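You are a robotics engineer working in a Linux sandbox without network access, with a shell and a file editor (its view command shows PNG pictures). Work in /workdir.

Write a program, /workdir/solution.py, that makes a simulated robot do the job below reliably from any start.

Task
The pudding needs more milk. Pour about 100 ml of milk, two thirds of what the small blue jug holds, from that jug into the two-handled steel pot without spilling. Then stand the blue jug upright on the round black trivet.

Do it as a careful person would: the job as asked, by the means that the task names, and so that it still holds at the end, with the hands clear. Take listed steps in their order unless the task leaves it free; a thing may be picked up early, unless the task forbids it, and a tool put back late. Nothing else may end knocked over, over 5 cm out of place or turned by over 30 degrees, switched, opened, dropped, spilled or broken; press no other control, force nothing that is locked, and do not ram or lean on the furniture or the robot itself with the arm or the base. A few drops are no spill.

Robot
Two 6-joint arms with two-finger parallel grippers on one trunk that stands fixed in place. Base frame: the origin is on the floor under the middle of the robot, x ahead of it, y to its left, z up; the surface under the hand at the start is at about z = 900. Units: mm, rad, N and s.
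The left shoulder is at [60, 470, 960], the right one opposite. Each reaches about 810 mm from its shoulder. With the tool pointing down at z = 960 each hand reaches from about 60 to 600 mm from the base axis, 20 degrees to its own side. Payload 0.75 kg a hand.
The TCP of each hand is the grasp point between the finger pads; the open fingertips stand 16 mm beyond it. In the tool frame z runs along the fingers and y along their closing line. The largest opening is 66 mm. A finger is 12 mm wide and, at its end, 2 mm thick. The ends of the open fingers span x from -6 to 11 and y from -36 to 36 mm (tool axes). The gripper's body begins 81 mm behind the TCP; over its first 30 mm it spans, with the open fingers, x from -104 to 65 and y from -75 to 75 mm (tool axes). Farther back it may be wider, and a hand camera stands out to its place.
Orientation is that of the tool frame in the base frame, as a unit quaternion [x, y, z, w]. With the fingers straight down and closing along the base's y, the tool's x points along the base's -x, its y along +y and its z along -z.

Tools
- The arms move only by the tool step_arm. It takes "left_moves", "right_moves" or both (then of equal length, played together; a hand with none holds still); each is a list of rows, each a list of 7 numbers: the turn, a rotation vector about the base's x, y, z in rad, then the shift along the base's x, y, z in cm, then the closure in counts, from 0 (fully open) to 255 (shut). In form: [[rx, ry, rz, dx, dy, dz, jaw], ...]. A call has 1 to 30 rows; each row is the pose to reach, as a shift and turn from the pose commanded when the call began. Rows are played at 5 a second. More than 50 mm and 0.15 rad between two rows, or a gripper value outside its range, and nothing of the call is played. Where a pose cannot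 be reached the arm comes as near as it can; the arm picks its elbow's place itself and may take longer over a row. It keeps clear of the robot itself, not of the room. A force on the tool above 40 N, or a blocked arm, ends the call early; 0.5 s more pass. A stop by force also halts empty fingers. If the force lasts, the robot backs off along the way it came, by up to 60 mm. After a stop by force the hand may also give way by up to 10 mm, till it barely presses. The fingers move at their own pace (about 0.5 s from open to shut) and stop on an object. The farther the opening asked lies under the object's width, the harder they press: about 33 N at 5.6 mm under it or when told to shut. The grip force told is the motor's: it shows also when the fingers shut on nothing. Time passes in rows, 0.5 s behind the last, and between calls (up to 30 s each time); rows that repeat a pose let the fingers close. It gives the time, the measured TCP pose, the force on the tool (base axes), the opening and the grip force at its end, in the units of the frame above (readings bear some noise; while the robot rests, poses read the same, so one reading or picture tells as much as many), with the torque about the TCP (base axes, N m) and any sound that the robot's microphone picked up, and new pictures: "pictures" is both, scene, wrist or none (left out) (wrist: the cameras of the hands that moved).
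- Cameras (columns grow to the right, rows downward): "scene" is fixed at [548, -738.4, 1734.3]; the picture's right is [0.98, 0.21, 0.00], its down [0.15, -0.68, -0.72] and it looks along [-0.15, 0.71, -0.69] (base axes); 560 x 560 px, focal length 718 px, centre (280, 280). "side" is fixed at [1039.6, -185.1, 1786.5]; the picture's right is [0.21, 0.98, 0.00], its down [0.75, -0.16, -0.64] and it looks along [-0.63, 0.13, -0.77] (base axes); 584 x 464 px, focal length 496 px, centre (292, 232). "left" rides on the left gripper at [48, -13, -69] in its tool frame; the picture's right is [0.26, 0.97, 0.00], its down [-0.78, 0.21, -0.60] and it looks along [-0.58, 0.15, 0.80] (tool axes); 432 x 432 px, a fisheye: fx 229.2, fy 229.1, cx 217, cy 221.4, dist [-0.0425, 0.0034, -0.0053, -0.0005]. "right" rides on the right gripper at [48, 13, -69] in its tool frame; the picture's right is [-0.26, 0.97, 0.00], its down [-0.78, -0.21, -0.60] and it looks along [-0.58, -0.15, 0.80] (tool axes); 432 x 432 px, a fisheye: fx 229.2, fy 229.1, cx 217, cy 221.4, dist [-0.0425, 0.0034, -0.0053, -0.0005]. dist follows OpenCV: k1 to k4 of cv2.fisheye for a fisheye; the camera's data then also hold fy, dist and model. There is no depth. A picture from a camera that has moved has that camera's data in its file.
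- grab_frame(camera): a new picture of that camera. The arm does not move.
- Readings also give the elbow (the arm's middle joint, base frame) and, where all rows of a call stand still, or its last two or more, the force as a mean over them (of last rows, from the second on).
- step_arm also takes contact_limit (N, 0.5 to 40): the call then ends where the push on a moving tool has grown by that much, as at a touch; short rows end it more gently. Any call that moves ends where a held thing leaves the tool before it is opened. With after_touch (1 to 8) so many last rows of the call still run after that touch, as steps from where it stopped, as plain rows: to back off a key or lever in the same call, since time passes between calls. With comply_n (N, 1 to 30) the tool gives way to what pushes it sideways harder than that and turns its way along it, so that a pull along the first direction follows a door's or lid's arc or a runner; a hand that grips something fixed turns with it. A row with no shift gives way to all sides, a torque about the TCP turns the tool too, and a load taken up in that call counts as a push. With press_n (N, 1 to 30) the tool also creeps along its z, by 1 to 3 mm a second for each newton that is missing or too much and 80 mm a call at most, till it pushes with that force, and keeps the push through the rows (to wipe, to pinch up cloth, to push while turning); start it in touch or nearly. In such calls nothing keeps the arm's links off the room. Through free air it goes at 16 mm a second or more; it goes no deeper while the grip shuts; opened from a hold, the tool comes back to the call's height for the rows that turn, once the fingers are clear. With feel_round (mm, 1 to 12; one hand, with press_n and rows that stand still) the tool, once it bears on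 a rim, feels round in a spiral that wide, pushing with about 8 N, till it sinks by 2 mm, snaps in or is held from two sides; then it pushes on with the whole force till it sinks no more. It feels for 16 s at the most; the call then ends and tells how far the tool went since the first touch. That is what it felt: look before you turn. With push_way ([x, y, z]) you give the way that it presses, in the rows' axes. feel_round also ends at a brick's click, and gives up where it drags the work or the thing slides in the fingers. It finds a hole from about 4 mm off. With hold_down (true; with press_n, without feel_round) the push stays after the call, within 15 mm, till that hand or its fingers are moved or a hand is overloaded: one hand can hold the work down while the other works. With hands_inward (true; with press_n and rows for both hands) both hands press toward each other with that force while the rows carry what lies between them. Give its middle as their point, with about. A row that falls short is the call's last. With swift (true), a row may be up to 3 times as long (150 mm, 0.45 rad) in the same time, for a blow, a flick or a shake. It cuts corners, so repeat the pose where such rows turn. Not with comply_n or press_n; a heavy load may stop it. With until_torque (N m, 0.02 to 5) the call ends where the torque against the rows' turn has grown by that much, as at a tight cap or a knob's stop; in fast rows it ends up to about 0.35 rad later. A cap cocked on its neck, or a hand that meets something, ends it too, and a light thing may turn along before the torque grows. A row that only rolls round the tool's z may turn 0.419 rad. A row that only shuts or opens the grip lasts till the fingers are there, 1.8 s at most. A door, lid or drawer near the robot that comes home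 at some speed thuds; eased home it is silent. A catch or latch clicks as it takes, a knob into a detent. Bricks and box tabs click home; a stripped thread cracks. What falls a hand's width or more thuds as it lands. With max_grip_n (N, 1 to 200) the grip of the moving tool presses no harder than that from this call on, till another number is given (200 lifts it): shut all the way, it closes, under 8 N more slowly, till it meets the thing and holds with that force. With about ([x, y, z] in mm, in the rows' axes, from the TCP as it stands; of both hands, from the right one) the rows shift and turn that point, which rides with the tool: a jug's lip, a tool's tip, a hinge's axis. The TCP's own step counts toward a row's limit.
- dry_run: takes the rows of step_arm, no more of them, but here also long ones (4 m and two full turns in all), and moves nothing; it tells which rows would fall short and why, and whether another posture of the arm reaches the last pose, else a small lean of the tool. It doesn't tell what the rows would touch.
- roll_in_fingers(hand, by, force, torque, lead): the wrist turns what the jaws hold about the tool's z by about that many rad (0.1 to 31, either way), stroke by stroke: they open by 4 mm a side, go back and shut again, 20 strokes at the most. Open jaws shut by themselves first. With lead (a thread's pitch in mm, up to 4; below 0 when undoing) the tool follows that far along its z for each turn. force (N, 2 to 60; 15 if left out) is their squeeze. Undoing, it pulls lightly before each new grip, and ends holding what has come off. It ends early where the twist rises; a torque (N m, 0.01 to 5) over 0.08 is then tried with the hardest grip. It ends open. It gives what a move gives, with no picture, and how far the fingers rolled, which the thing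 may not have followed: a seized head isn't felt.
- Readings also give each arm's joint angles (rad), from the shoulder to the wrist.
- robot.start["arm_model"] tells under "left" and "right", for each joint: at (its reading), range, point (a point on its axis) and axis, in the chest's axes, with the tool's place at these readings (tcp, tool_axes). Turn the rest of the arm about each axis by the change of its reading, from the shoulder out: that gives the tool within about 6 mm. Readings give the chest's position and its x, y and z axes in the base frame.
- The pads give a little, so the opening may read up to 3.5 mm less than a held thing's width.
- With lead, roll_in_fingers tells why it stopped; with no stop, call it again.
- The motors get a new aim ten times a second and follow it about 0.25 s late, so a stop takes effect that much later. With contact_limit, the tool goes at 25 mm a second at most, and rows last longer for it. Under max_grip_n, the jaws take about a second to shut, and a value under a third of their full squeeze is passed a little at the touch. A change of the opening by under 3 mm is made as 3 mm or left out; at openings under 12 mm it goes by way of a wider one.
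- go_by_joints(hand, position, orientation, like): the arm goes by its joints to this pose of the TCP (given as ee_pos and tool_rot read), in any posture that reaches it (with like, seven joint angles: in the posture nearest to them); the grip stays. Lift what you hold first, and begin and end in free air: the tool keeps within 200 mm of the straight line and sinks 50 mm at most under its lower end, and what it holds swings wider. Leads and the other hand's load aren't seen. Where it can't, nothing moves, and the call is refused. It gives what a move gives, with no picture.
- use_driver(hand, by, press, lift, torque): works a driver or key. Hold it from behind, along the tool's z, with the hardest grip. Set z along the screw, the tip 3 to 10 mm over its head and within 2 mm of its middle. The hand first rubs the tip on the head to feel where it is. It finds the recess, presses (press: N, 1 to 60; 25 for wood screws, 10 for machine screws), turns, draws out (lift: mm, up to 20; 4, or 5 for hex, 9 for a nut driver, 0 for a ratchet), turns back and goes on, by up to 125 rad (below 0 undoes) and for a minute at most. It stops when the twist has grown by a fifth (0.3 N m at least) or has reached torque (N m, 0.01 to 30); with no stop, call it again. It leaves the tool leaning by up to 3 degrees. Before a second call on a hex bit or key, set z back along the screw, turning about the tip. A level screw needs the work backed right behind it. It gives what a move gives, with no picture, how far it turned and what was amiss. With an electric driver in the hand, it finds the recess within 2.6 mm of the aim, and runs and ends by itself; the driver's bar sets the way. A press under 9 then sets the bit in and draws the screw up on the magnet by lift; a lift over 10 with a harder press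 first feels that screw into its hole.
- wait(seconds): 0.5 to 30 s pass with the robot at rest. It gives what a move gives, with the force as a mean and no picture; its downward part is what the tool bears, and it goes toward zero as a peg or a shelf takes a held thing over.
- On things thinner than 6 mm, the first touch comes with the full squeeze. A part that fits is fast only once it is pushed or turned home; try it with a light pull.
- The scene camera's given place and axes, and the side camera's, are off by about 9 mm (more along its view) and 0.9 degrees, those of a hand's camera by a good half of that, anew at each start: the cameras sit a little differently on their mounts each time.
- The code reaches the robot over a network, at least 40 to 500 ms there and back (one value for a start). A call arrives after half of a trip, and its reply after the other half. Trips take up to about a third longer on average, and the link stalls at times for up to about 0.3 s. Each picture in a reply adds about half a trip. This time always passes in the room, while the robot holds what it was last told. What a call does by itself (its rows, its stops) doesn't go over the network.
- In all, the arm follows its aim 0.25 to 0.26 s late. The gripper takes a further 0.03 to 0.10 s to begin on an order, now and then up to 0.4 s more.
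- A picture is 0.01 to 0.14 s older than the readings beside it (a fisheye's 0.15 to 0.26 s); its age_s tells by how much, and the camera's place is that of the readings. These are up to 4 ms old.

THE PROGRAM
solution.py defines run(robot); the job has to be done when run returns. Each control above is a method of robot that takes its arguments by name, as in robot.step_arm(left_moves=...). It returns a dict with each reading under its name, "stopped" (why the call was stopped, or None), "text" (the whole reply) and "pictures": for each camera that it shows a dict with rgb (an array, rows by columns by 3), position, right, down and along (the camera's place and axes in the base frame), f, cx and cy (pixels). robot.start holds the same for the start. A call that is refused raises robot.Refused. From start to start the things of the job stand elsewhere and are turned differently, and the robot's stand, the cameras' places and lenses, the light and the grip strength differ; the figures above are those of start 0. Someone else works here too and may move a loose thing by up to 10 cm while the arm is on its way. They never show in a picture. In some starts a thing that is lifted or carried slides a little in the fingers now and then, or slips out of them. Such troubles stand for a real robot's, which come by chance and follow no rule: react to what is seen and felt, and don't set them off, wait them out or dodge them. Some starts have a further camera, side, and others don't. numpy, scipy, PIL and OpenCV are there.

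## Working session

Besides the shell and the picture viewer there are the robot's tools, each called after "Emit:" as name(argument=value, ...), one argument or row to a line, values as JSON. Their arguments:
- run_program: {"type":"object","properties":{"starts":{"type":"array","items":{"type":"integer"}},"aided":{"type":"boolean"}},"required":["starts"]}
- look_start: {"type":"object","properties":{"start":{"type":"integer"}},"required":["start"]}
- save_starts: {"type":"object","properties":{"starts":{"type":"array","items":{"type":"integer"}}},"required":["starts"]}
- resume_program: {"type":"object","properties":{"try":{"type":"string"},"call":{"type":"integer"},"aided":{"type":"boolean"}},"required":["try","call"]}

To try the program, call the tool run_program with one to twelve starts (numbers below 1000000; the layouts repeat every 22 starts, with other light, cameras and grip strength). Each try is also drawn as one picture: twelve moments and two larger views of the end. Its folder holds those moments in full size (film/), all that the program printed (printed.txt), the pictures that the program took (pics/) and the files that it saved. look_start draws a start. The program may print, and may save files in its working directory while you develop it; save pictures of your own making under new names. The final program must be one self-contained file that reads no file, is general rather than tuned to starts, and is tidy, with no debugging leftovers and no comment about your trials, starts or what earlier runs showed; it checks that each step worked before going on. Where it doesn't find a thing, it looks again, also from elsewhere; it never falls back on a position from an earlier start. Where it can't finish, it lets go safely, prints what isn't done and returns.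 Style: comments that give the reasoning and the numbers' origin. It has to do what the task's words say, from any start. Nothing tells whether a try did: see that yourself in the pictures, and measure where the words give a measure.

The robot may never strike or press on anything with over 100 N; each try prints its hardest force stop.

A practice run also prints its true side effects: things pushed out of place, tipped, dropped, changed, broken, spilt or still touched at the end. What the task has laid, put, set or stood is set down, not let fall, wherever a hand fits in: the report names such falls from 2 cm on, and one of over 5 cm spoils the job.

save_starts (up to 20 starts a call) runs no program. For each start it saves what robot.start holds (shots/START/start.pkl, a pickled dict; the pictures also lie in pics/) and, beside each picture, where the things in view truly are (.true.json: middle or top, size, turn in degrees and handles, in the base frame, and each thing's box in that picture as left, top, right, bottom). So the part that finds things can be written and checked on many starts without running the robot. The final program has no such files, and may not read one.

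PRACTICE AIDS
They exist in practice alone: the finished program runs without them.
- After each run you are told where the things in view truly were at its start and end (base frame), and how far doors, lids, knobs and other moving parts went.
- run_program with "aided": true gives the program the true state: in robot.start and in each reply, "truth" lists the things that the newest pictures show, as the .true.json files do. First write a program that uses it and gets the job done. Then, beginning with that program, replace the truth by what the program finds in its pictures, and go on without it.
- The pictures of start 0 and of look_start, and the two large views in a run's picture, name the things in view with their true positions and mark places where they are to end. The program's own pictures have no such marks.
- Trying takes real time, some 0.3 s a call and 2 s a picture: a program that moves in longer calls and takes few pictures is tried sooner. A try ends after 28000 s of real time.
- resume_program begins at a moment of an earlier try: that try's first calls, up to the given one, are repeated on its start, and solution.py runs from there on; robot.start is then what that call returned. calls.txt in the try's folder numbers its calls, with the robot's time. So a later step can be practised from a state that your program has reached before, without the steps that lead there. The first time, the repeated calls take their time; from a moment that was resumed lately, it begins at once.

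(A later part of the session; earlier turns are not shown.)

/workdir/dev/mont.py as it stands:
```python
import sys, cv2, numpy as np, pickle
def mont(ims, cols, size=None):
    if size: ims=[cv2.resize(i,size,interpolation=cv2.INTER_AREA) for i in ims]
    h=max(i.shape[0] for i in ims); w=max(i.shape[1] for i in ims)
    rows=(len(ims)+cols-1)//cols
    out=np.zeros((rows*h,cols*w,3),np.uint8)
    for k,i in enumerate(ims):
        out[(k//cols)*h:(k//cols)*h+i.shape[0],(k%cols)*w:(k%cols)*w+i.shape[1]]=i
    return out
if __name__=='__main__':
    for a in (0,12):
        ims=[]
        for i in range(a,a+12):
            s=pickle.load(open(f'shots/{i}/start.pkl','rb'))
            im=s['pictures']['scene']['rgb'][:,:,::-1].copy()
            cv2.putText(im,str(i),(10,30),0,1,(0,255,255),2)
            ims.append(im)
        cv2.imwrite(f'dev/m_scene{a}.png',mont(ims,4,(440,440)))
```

```bash
cd /workdir; ls; ls dev runs; wc -l dev/*.py solution.py; cat dev/lib.py
```

```text
dev
pics
runs
shots
solution.py
start0
dev:
__pycache__
dbg.py
fing.pkl
fitfing.py
fitsag.py
fitshape.py
fric.py
geo.py
kin.py
lib.py
m_scene0.png
m_scene12.png
mont.py
mv.py
out.png
shape.pkl
show.py
summ.py
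t1.py
t2.py
vol.py

runs:
003_start4
004_start8
005_start0
005_start10
005_start12
005_start13
005_start18
005_start2
005_start21
005_start7
006_start11
006_start14
006_start18
006_start2
006_start21
006_start8
007_start15
008_start15
009_start15
009_start37
009_start59
009_start81
010_start15
010_start37
010_start59
010_start81
011_start15
011_start37
   41 dev/dbg.py
   75 dev/fitfing.py
   17 dev/fitsag.py
  116 dev/fitshape.py
   11 dev/fric.py
   34 dev/geo.py
   26 dev/kin.py
  381 dev/lib.py
   18 dev/mont.py
   40 dev/mv.py
   13 dev/show.py
   10 dev/summ.py
   18 dev/t1.py
   20 dev/t2.py
   15 dev/vol.py
   47 solution.py
  882 total
import copy

import cv2
import numpy as np
from scipy.interpolate import CubicSpline
from scipy.ndimage import map_coordinates
from scipy.spatial.transform import Rotation

inv, norm, rad = np.linalg.inv, np.linalg.norm, np.radians
UP = np.array([0., 0., 1.])
COUNTER = 900.


# ---------------------------------------------------------------- poses
def turn(v):
    return cv2.Rodrigues(np.asarray(v, float))[0]


def ry(a):
    c, s = np.cos(a), np.sin(a)
    return np.array([[c, 0, s], [0, 1, 0], [-s, 0, c]])


def rz(a):
    c, s = np.cos(a), np.sin(a)
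    return np.array([[c, -s, 0], [s, c, 0], [0, 0, 1]])


def frame(R=np.eye(3), p=(0, 0, 0)):
    M = np.eye(4)
    M[:3, :3], M[:3, 3] = R, p
    return M


def shifted(M, d):
    return frame(M[:3, :3], M[:3, 3] + d)


def apply(M, X):
    return np.asarray(X, float) @ M[:3, :3].T + M[:3, 3]


def rotvec(A, B):
    return Rotation.from_matrix(B[:3, :3] @ A[:3, :3].T).as_rotvec()


def blend(A, B, t):
    return frame(turn(t * rotvec(A, B)) @ A[:3, :3], (1 - t) * A[:3, 3] + t * B[:3, 3])


def heading(v):
    return np.arctan2(v[1], v[0])


def level(a):
    return np.array([np.cos(a), np.sin(a), 0.])


def wrap(a):
    return (a + np.pi) % (2 * np.pi) - np.pi


def unit(v):
    return v / norm(v, axis=-1, keepdims=True)


# ---------------------------------------------------------------- arm
UPPER, CRANK, FORE, HAND = np.hypot(300, 60), np.arctan2(60, 300), 300., 200.
SHOULDER = {'left': np.array([60., 470., 960.]), 'right': np.array([60., -470., 960.])}
SENSE = {'left': -1, 'right': 1}
LOW = np.array([-3.054, -1.815, 0.035, -3.054, -1.833, -3.054])
HIGH = np.array([3.054, 1.222, 3.107, 3.054, 2.199, 3.054])
STICK = np.array([3, 15, 6, 4.5, 5.5, 4]) * 1e-3


def forward(q, side='left'):
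    s = SENSE[side]
    Z = rz(s * q[0])
    F = Z @ ry(q[1] + q[2])
    R = F @ rz(s * q[3]) @ ry(q[4]) @ rz(s * q[5])
    return frame(R, SHOULDER[side] + UPPER * (Z @ ry(q[1] + CRANK))[:, 2] + FORE * F[:, 2] + HAND * R[:, 2])


def stretch(M, side='left'):
    return norm(M[:3, 3] - HAND * M[:3, 2] - SHOULDER[side])


def inverse(M, side='left'):
    s = SENSE[side]
    w = M[:3, 3] - HAND * M[:3, 2] - SHOULDER[side]
    d, line = min(norm(w), UPPER + FORE - 1e-3), np.arccos(w[2] / norm(w))
    upper = line - np.arccos(np.clip((UPPER ** 2 + d * d - FORE ** 2) / (2 * UPPER * d), -1, 1))
    fore = line + np.arccos(np.clip((FORE ** 2 + d * d - UPPER ** 2) / (2 * FORE * d), -1, 1))
    Q = (rz(heading(w)) @ ry(fore)).T @ M[:3, :3]
    return np.array([s * heading(w), upper - CRANK, fore - upper + CRANK, s * np.arctan2(Q[1, 2], Q[0, 2]),
                     np.arccos(np.clip(Q[2, 2], -1, 1)), s * np.arctan2(Q[2, 1], -Q[2, 0])])


class Arm:
    def __init__(self, robot, side):
        self.robot, self.side, self.reply, self.jaw = robot, side, robot.start, 0
        self.order = self.pose
        self.aim = self.joints
        self.way = np.zeros(6)

    @property
    def joints(self):
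        return np.delete(self.reply[self.side + '_joint angles'], 2)

    @property
    def pose(self):
        return forward(self.joints, self.side)

    @property
    def opening(self):
        return self.reply[self.side + '_gripper_width']

    def send(self, orders, hold=0, pictures='none', **options):
        orders = list(orders) + [orders[-1]] * hold
        while orders:
            batch, orders = orders[:30], orders[30:]
            rows = [[*rotvec(self.order, M), *(M[:3, 3] - self.order[:3, 3]) / 10, self.jaw] for M in batch]
            self.reply = self.robot.step_arm(**{self.side + '_moves': rows}, pictures='none' if orders else pictures,
                                             **options)
            if self.reply['stopped']:
                self.order, self.way = self.pose, np.zeros(6)
                return False
            self.order = batch[-1]
        return True

    def follow(self, path, **options):
        """path: joint targets, one per row."""
        q = self.joints
        lead = inverse(self.order, self.side) - q - STICK * self.way
        orders = []
        for nxt in path:
            moving = abs(nxt - q) > 1e-3
            self.way = np.where(moving, np.sign(nxt - q), self.way)
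            q = np.where(moving, nxt, q)
            orders.append(forward(nxt + lead + STICK * self.way, self.side))
        self.aim = path[-1]
        return self.send(orders, **options)

    def swing(self, M, step=30., twist=0.11, **options):
        q0, q1 = self.joints, inverse(M, self.side)
        fine = [forward(q0 + (q1 - q0) * t, self.side) for t in np.linspace(0, 1, 11)]
        n = 10 * max(max(norm(B[:3, 3] - A[:3, 3]) / step, norm(rotvec(A, B)) / twist) for A, B in zip(fine, fine[1:]))
        return self.follow([q0 + (q1 - q0) * t for t in np.linspace(0, 1, int(n) + 2)[1:]], **options)

    def slide(self, M, step=10., twist=0.05, **options):
        A = self.pose
        n = max(norm(M[:3, 3] - A[:3, 3]) / step, norm(rotvec(A, M)) / twist)
        return self.follow([inverse(blend(A, M, t), self.side) for t in np.linspace(0, 1, int(n) + 2)[1:]], **options)

    def settle(self, within=1.5, tries=3):
        for _ in range(tries):
            if norm(self.pose[:3, 3] - forward(self.aim, self.side)[:3, 3]) < within:
                break
            self.follow([self.aim], hold=1)

    def grip(self, jaw, rows=4, **options):
        self.jaw = jaw
        return self.send([self.order] * rows, **options)


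# ---------------------------------------------------------------- cameras
class View:
    def __init__(self, picture, pose=None):
        self.rgb = np.asarray(picture['rgb'])
        u, _, vt = np.linalg.svd(np.array([picture['right'], picture['down'], picture['along']], float).T)
        self.pose = frame(u @ vt, picture['position']) if pose is None else pose
        self.f = np.array([picture['f'], picture.get('fy', picture['f'])], float)
        self.c = np.array([picture['cx'], picture['cy']], float)
        self.k = np.r_[picture['dist'][::-1], 1.] if picture.get('model') == 'fisheye' else None
        self.soft = cv2.GaussianBlur(self.rgb.astype(np.float32), (0, 0), 0.7)
        self.blue = self.soft[..., 2] - self.soft[..., 0]
        self.free = np.ones(self.blue.shape, np.uint8)

    def at(self, pose):
        other = copy.copy(self)
        other.pose = pose
        return other

    @property
    def eye(self):
        return self.pose[:3, 3]

    def project(self, X):
        Q = (np.asarray(X, float) - self.eye) @ self.pose[:3, :3]
        if self.k is None:
            return Q[..., :2] / np.maximum(Q[..., 2:], 1.) * self.f + self.c
        r = np.hypot(Q[..., :1], Q[..., 1:2]) + 1e-9
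        t = np.arctan2(r, Q[..., 2:])
        return t * np.polyval(self.k, np.minimum(t, 1.3) ** 2) * Q[..., :2] / r * self.f + self.c

    def ray(self, uv):
        m = (np.asarray(uv, float) - self.c) / self.f
        r = norm(m, axis=-1, keepdims=True) + 1e-9
        if self.k is None:
            t = np.arctan(r)
        else:
            t = r
            for _ in range(8):
                t = r / np.polyval(self.k, np.minimum(t, 1.3) ** 2)
        return np.concatenate([np.sin(t) * m / r, np.cos(t)], -1) @ self.pose[:3, :3].T

    def on_plane(self, uv, z):
        d = self.ray(uv)
        return self.eye + d * (z - self.eye[2]) / np.minimum(d[..., 2:], -1e-6)


def sample(image, uv, order=1, **how):
    return map_coordinates(image, [uv[..., 1], uv[..., 0]], order=order, **(how or {'mode': 'nearest'}))


def steepest(image, uv, normal, reach):
    """Where along each normal the image falls fastest: offset in pixels and size of the fall."""
    s = np.arange(-reach - 1.5, reach + 1.51, 0.5)
    profile = sample(image, uv[:, None] + s[None, :, None] * normal[:, None])
    fall = profile[:, :-4] - profile[:, 4:]
    i, k = np.arange(len(uv)), np.argmax(fall[:, 1:-1], 1) + 1
    a, b, c = fall[i, k - 1], fall[i, k], fall[i, k + 1]
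    return s[2:-2][k] + 0.5 * np.clip(0.5 * (a - c) / np.minimum(a - 2 * b + c, -1e-6), -1, 1), b


def nominal_mount(side):
    s = -SENSE[side]
    u, _, vt = np.linalg.svd(np.array([[0.2562 * s, 0.9666, 0], [-0.7755, 0.2058 * s, -0.597],
                                       [-0.5772, 0.1527 * s, 0.8022]]).T)
    return frame(u @ vt, [47.8, -12.6 * s, -69.8])


FINGER_EDGES = np.array([[[7.76, 3.68, 12.43], [16.17, 21.76, -29.45]],
                         [[-26.0, 6.47, -47.95], [-5.09, 0.7, 9.54]],
                         [[-3.27, 0.1, 14.06], [3.44, 0, 16.37]]])


def finger_outline(view, opening):
    X, N = [], []
    for s in (1, -1):
        for (a, b), n in zip(FINGER_EDGES, (14, 22, 5)):
            P = (np.linspace(a, b, n) + [0, opening / 2, 0]) * [1, s, 1]
            t = unit(np.gradient(view.project(P), axis=0))
            X.append(P)
            N.append(s * np.stack([t[:, 1], -t[:, 0]], 1))
    return np.concatenate(X), np.concatenate(N)


def find_mount(pictures, side):
    bright = np.max([cv2.GaussianBlur(np.asarray(p['rgb'], np.float32).mean(2), (0, 0), 0.6) for p in pictures], 0)
    root = cv2.GaussianBlur(np.sqrt(bright + 4), (0, 0), 0.6)
    home = nominal_mount(side)
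    view = View(pictures[0], home)
    X, N = finger_outline(view, 66.)
    g = np.arange(-18, 18.1, 1.5)
    G = np.stack(np.meshgrid(g, g, g), -1).reshape(-1, 3)
    uv = view.project(X - G[:, None])
    out, inside = sample(root, uv + 4 * N), sample(root, uv - 4 * N)
    score = (np.clip(out - inside, -1, 3) - np.clip(inside - 9, 0, 2)).mean(1) - 0.001 * (G ** 2).sum(1)
    x = np.r_[0, 0, 0, G[score.argmax()]]
    mount = lambda x: frame(turn(x[:3]) @ home[:3, :3], home[:3, 3] + x[3:])
    prior = 1 / np.r_[[0.006] * 3, [5.] * 3] ** 2
    for reach in (6, 5, 4, 3, 2, 2, 2):
        X, N = finger_outline(view.at(mount(x)), 66.)
        uv = view.at(mount(x)).project(X)
        r, rise = steepest(-bright, uv, N, reach)
        J = np.stack([((view.at(mount(x + 1e-4 * e)).project(X) - uv) * N).sum(1) / 1e-4 for e in np.eye(6)], 1)
        w = 4 * (rise > 15) / (1 + (4 * r / reach) ** 2) ** 2
        x += np.linalg.solve(J.T @ (w[:, None] * J) + np.diag(prior), J.T @ (w * r) - prior * x)
    good = ((abs(r) < 0.7) & (rise > 15)).reshape(2, -1).mean(1)
    return mount(x), good.min()


FINGER_HULL = np.array([[17, -7, 9, 5], [-30, -21, 19, 24], [-44, -26, 24, 36], [-62, -30, 24, 36]], float)


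def finger_mask(view, opening):
    """view in tool frame"""
    mask = np.ones(view.blue.shape, np.uint8)
    z = np.linspace(-62, 17, 20)
    x0, x1, y = (np.interp(z, FINGER_HULL[::-1, 0], FINGER_HULL[::-1, k]) for k in (1, 2, 3))
    t = np.linspace(0, 1, 4)[:, None]
    P = np.concatenate([np.stack(np.broadcast_arrays(x, t * (y + 1) - 1 + opening / 2, z), -1) for x in (x0, x1)])
    for s in (1, -1):
        uv = view.project(P * [1, s, 1]).astype(np.int32)
        for k in range(len(z) - 1):
            cv2.fillConvexPoly(mask, cv2.convexHull(uv[:, k:k + 2].reshape(-1, 2)), 0)
    return mask


# ---------------------------------------------------------------- the jug
PROFILE = CubicSpline([1, 6, 14, 22, 30, 38, 48, 58, 68, 78, 86, 93, 98.5],
                      [27.62, 29.31, 31.96, 34.44, 36.56, 37.12, 35.67, 33.46, 31.19, 29.39, 29.42, 30.39, 31.07],
                      bc_type='natural')
HANDLE = np.array([[-28.04, 77.85], [-38.62, 85.73], [-51.77, 86.69], [-65.12, 79.78], [-71.79, 65.57],
                   [-66.65, 49.17], [-50.89, 32.11], [-35.48, 29.3]])
WALL, GLAZE = 3., 78.


def rings(r, z, phi=np.linspace(-np.pi, np.pi, 73)):
    r, z = np.asarray(r, float)[:, None], np.asarray(z, float)[:, None]
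    r = r + 8.51 * np.clip((z - 75) / 25, 0, 1) ** 0.81 * np.exp(-(phi / 0.34) ** 2)
    return np.stack([r * np.cos(phi), r * np.sin(phi), z + 0 * phi], -1)


class JugShape:
    def __init__(self):
        z = np.linspace(1, 98.5, 27)
        r, a = PROFILE(z), np.linspace(0, np.pi, 5)[1:]
        inner = np.linspace(95, GLAZE, 5)
        self.body = rings(np.r_[r[0] - 4, r[0] - 1, r, r[-1] + WALL / 2 * (np.cos(a) - 1), PROFILE(inner) - WALL],
                          np.r_[0, 0.1, z, 98.5 + 1.5 * np.sin(a), inner])
        line, t = CubicSpline(np.arange(8), HANDLE, bc_type='natural'), np.linspace(0, 7, 24)
        n, a = unit(line(t, 1))[:, ::-1] * [1, -1], np.linspace(0, 2 * np.pi, 13)
        xz = line(t)[:, None] + 4.11 * np.cos(a)[None, :, None] * n[:, None]
        self.handle = np.stack([xz[..., 0], 6.22 * np.sin(a) + 0 * xz[..., 0], xz[..., 1]], -1)
        self.normals = [unit(np.cross(np.gradient(G, axis=1), np.gradient(G, axis=0))) for G in (self.body, self.handle)]
        self.normals[1] *= -np.sign(self.normals[1][13, 0, 0])

    def mask(self, view, zoom=2):
        """Blue pixels, for a view given in the jug's frame."""
        mask = np.zeros(np.array(view.blue.shape) * zoom, np.uint8)
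        pixels = lambda G: np.round(((view.project(G) + 0.5) * zoom - 0.5).clip(-3000, 3000) * 16).astype(np.int32)
        body = pixels(self.body)
        for uv in (body[:-7], pixels(self.handle)):
            for k in range(len(uv) - 1):
                cv2.fillConvexPoly(mask, cv2.convexHull(uv[k:k + 2].reshape(-1, 2)), 1, 8, 4)
        if view.eye[2] > 100:
            white = np.ones_like(mask)
            for uv in body[-8:]:
                white &= cv2.fillPoly(np.zeros_like(mask), [uv], 1, 8, 4)
            mask &= 1 - white
        return mask

    def outline(self, view):
        X, N = [], []
        for G, n in zip((self.body, self.handle), self.normals):
            facing = ((G - view.eye) * n).sum(-1)
            for a, b in ((np.s_[:-1], np.s_[1:]), (np.s_[:, :-1], np.s_[:, 1:])):
                cut = facing[a] * facing[b] < 0
                t = (facing[a][cut] / (facing[a][cut] - facing[b][cut]))[:, None]
                X.append(G[a][cut] * (1 - t) + G[b][cut] * t)
                N.append(n[a][cut] * (1 - t) + n[b][cut] * t)
        X, N = np.concatenate(X), np.concatenate(N)
        uv = view.project(X)
        N = unit(view.project(X + 0.05 * N) - uv + 1e-12)
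        mask = self.mask(view)
        seen = sample(view.free, uv, 0, cval=0) > 0
        for d, blue in ((-1.5, 1), (1.5, 0), (3, 0)):
            seen &= sample(mask, (uv + d * N) * 2 + 0.5, 0, cval=2) == blue
        return X[seen], uv[seen], N[seen]


JUG = JugShape()
JUG_MIDDLE = np.array([0., 0., 70.])


def nudge(J, x):
    R = turn(x[:3])
    return J @ frame(R, JUG_MIDDLE - R @ JUG_MIDDLE + x[3:])


def fit_jug(view, J, reaches=(14, 10, 8, 6, 4, 3, 2, 2), spread=(0.1, 0.1, 0.5, 30, 30, 30)):
    """Returns the refined pose and the share of the outline that lies on an edge."""
    x, prior = np.zeros(6), 1 / np.array(spread, float) ** 2
    local = lambda x: view.at(inv(nudge(J, x)) @ view.pose)
    for reach in reaches:
        X, uv, N = JUG.outline(local(x))
        if len(X) < 30:
            return J, 0.
        r, fall = steepest(view.blue, uv, N, reach)
        sharp = fall > max(4., 0.25 * np.percentile(fall, 70))
        D = np.stack([((local(x + 1e-4 * e).project(X) - uv) * N).sum(1) / 1e-4 for e in np.eye(6)], 1)
        w = sharp / (1 + (3 * r / reach) ** 2) ** 2 / (reach / 2) ** 2
        x += np.linalg.solve(D.T @ (w[:, None] * D) + np.diag(prior), D.T @ (w * r) - prior * x)
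    return nudge(J, x), np.mean(sharp & (abs(r) < 1))


def blue_mask(view):
    r, g, b = np.moveaxis(view.soft, -1, 0)
    return ((view.blue > 10) & (view.blue > 0.45 * b) & (b > 1.25 * g)).astype(np.uint8)
```

```bash
cd /workdir; cat dev/dbg.py; echo ------; cat solution.py; echo -----; cat dev/t2.py; echo ----; cat dev/show.py; echo ---; cat dev/summ.py
```

```text
import pickle, sys, glob
from lib import *
from mont import mont
np.set_printoptions(suppress=True,precision=2,linewidth=170)
def truth(r,name): return [t for t in r['truth'] if t['name']==name and 'centre' in t][0]
def true_jug(r):
    j=truth(r,'milk jug'); R=rz(np.radians(j['yaw']+180)); return frame(R,np.array([*j['centre'][:2],j['foot_top_z'][0]])+R[:,0]*18.4)
def show(M): return f"{M[:3,3]} {np.degrees(Rotation.from_matrix(M[:3,:3]).as_rotvec())}"
def overlay(view,J=None,z=2,gamma=0.7,pts=None):
    im=(255*(view.rgb[:,:,::-1]/255.)**gamma).astype('uint8'); im=cv2.resize(im,None,fx=z,fy=z,interpolation=cv2.INTER_CUBIC)
    if J is not None:
        _,uv,_=JUG.outline(view.at(inv(J)@view.pose))
        for u in uv: cv2.circle(im,tuple(np.round((u+.5)*z-.5).astype(int)),1 if z>1 else 0,(0,255,255),-1)
    if pts is not None:
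        for u in np.asarray(pts).reshape(-1,2): cv2.circle(im,tuple(np.round((u+.5)*z-.5).astype(int)),1 if z>1 else 0,(0,0,255),-1)
    return im
def out(ims,cols): cv2.imwrite('/workdir/dev/out.png',mont(ims,cols))
class Spy:
    """logs every call and reply"""
    def __init__(s,robot):
        s._r=robot; s.start=robot.start; s.Refused=robot.Refused; s.log=[('start',{},robot.start)]; s.f=open('log.txt','a')
    def __getattr__(s,n):
        def call(*a,**k):
            r=getattr(s._r,n)(*a,**k); s.log.append((n,k,r)); return r
        return call
    def say(s,*a): print(len(s.log)-1,*a,file=s.f,flush=True)
    def save(s): pickle.dump(s.log,open('log.pkl','wb'))
def look_at(campos,target,up,side='left'):
    m=nominal_mount(side); a=unit(np.array(target,float)-campos)
    def fr(a,u): u=unit(u-a*(a@u)); return np.array([a,u,np.cross(a,u)]).T
    R=fr(a,np.array(up,float))@fr(m[:3,2],np.array([-1.,0,0])).T
    return frame(R,campos-R@m[:3,3])
def grasp(beta,z=84.,x=0.):
    return frame(ry(beta)@np.diag([1.,-1,-1]),[x,0,z])
def hand_view(arm,mount):
    pic=arm.robot.grab_frame(camera=arm.side)['pictures'][arm.side]
    v=View(pic,mount); v.free=finger_mask(v,arm.opening); v.pic=pic; return v.at(arm.pose@mount)
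def refind(v,J):
    m=JUG.mask(v.at(inv(J)@v.pose),1); b=blue_mask(v)
    n,lab,stt,ce=cv2.connectedComponentsWithStats(b); k=max(range(1,n),key=lambda k:((lab==k)&(m>0)).sum())
    a=v.ray(np.argwhere(m&v.free).mean(0)[::-1]); c=v.ray(ce[k]); R=turn(np.cross(a,c)); return fit_jug(v,frame(R,v.eye-R@v.eye)@J)
------
import sys, os; sys.path.insert(0,'/workdir/dev')
from dbg import *
def run(robot):
    robot=Spy(robot)
    try: go(robot)
    finally: robot.save()
def go(robot):
    say=robot.say; st=int(os.getcwd().split('start')[1])
    L=Arm(robot,'left'); R=Arm(robot,'right'); J=true_jug(robot.start); pot=np.array(truth(robot.start,'steel pot')['centre']); triv=np.array(truth(robot.start,'trivet')['centre'])
    G=grasp(rad(20)); mount=nominal_mount('left')
    pics=[robot.start['pictures']['left']]
    for off in ([40,0,130],[30,0,75]):
        L.swing(J@shifted(G,off),hold=1); L.settle(); v=hand_view(L,mount); pics.append(v.pic)
    mount,g=find_mount(pics,'left'); say('mount',mount[:3,3]-nominal_mount('left')[:3,3],g)
    v=v.at(L.pose@mount); J,g=refind(v,J); say('jug',show(J),g)
    G=shifted(grasp(rad(20),88),[0,27.5,0]); L.jaw=jaw=150
    def rel(): return show(inv(J)@L.pose@inv(frame(G[:3,:3])))
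    def back(d): return J@G@frame(p=[0,0,-d])
    for d in (52,25,0):
        L.slide(back(d),step=5,hold=1); L.settle(0.8); v=hand_view(L,mount); J,g=fit_jug(v,J); say('in',rel(),round(g,2),L.reply['left_contact_force'])
    L.grip(255,rows=7,max_grip_n=200 if st==15 else 20); v=hand_view(L,mount); J,g=fit_jug(v,J); say('shut',rel(),round(g,2),L.opening,L.reply['left_finger_force'])
    H=inv(L.pose)@J
    def check(tag,keep=True):
        nonlocal H
        v=hand_view(L,mount); J1,g=fit_jug(v,L.pose@H); H1=inv(L.pose)@J1
        if not keep: H=H1
        say(tag,'hand in jug',show(inv(H1)@inv(frame(G[:3,:3]))),round(g,2),L.opening,'read jug',(L.pose@H)[:3,3],round(np.degrees(np.arccos((L.pose@H)[2,2])),1),[(t['centre'],t['tilt']) for t in robot.log[-1][2].get('truth',[]) if t['name']=='milk jug'],L.reply['time_s'])
    L.slide(shifted(L.pose,[0,0,30]),step=5,hold=1); check('lift',False)
    L.slide(shifted(L.pose,[0,0,100]),hold=1); check('high')
    az=heading(SHOULDER['left']-pot); lip=pot*[1,1,0]+level(az)*15+[0,0,1055]
    def at(t,lip): Q=rz(az)@ry(rad(t)); return frame(Q,lip-Q@[37,0,100])
    R.swing(look_at(lip+level(az+1.57)*200+[0,0,60],lip-[0,0,20],UP,'right'))
    L.swing(at(15,lip+level(az)*130+[0,0,75])@inv(H),step=15,twist=0.06,hold=1); check('turned')
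    L.slide(at(38,lip+[0,0,40])@inv(H),step=8,twist=0.03,hold=1); L.settle(); check('over')
    for t in (45,49,53,57,61,65,69):
        L.slide(at(t,lip+[0,0,max(0,(57-t)*2)])@inv(H),twist=0.015,hold=0); robot.grab_frame(camera='right'); check(f't{t}'); 
        if 'sound' in L.reply['text']: say(L.reply['text'])
    robot.grab_frame(camera='right'); robot.wait(seconds=3); robot.grab_frame(camera='right')
    L.slide(at(35,lip+[0,0,50])@inv(H),twist=0.05,hold=1); check('back')
    L.slide(at(0,lip+level(az)*130+[0,0,75])@inv(H),hold=1); check('upright'); robot.grab_frame(camera='right')
    P=frame(rz(heading(SHOULDER['left']-triv)),[*triv[:2],918])
    L.swing(shifted(P,[-30,0,110])@inv(H),step=15,twist=0.06); L.slide(shifted(P,[0,0,25])@inv(H),hold=1); L.settle(); check('above')
    for z in (15,10,5,0,-5,-10):
        L.slide(shifted(P,[0,0,z])@inv(H),hold=2); say(z,(L.pose@H)[:3,3],L.reply['left_contact_force'],L.reply.get('left_mean force'))
    check('down'); L.grip(150); J=L.pose@H
    L.slide(L.pose@frame(p=[0,0,-50]),step=5); L.jaw=0; v=hand_view(L,mount)
    L.slide(J@shifted(grasp(rad(0)),[0,0,70]),hold=2); hand_view(L,mount)
-----
from dbg import *
ims=[]
for f in sorted(glob.glob('/workdir/runs/00[56]_start*/log.pkl')):
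    L=pickle.load(open(f,'rb')); st=int(f.split('start')[1].split('/')[0])
    pics=[r['pictures']['left'] for r in L if 'left' in r.get('pictures',{}) and r['left_gripper_width']>65]
    mount,g=find_mount(pics,'left'); 
    for r in [r for r in L if r.get('tag')=='level'][-1:]:
        M=forward(np.delete(r['left_joint angles'],2)); v=View(r['pictures']['left'],mount); v.free=finger_mask(v,66); v=v.at(M@mount)
        J=true_jug(L[0]); m=JUG.mask(v.at(inv(J)@v.pose),1); b=blue_mask(v)
        n,lab,stt,ce=cv2.connectedComponentsWithStats(b); k=max(range(1,n),key=lambda k:((lab==k)&(m>0)).sum())
        a=v.ray(np.argwhere(m&v.free).mean(0)[::-1]); c=v.ray(ce[k]); R=turn(np.cross(a,c)); J0=frame(R,v.eye-R@v.eye)@J
        J1,g=fit_jug(v,J0); w=v.at(inv(J1)@v.pose); ph=heading(-w.eye)+np.linspace(-1.2,1.2,120); z=np.arange(99,20,-0.5)
        uv=w.project(rings(PROFILE(z)-WALL,z,wrap(ph))); im=cv2.remap(v.soft,*np.moveaxis(uv.astype(np.float32),-1,0),cv2.INTER_LINEAR)
        bl=(im[:,30:90,2]-im[:,30:90,0]).mean(1); gr=im[:,40:80].mean((1,2)); 
        d=np.gradient(bl); k1=np.argmin(d*(z>66)*(z<90)); d=np.gradient(gr); k2=np.argmax(d*(z<68)*(z>40))
        print(f[14:27],'glaze',z[k1],'milk',z[k2],'gray',gr[k2-6].round(),gr[k2+6].round(),w.eye)
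        im=cv2.resize((255*(im[:,:,::-1]/255)**0.6).astype('uint8'),None,fx=2,fy=2)
        for zz in range(30,100,10): cv2.putText(im,str(zz),(0,int((99-zz)*4)+4),0,0.4,(0,255,255),1)
        ims.append(im)
out(ims,7)
----
import sys, cv2, glob, numpy as np, os
sys.path.insert(0,'/workdir/dev')
from mont import mont
# show.py run cam cols scale [indices]
run,cam,cols,sc=sys.argv[1],sys.argv[2],int(sys.argv[3]),float(sys.argv[4])
fs=sorted(glob.glob(f'{run}/pics/*_{cam}.png'))
if len(sys.argv)>5:
    idx=eval(sys.argv[5]); fs=[fs[i] for i in idx if i<len(fs)]
ims=[]
for f in fs:
    im=cv2.imread(f); im=cv2.resize(im,None,fx=sc,fy=sc,interpolation=cv2.INTER_CUBIC if sc>1 else cv2.INTER_AREA)
    cv2.putText(im,os.path.basename(f)[:3],(5,22),0,0.7,(0,255,255),2); ims.append(im)
cv2.imwrite('/workdir/dev/out.png',mont(ims,cols)); print(len(ims))
---
import pickle, json, glob, numpy as np, cv2
for i in range(40):
    s=pickle.load(open(f'shots/{i}/start.pkl','rb'))
    th={}
    for f in glob.glob(f'shots/{i}/pics/*.true.json'):
        for t in json.load(open(f))['things']:
            if 'centre' in t: th[t['name']]=t
    j=th.get('milk jug');p=th.get('steel pot');t=th.get('trivet')
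    print(i,list(s['pictures']),'jug',j['centre'],j['size'],j['yaw'],j.get('handles'),'pot',p['centre'],p['size'],p['yaw'],'triv',t and t['centre'],t and t['size'], [k for k in th if k not in('milk jug','steel pot','trivet')])
    print('     L',s['left_ee_pos'],'R',s['right_ee_pos'],'chest',s['chest position'], 'scene',s['pictures']['scene']['position'], s['pictures']['scene']['f'], s['pictures']['scene']['rgb'].shape, 'side',s['pictures']['side']['position'] if 'side' in s['pictures'] else None)
```

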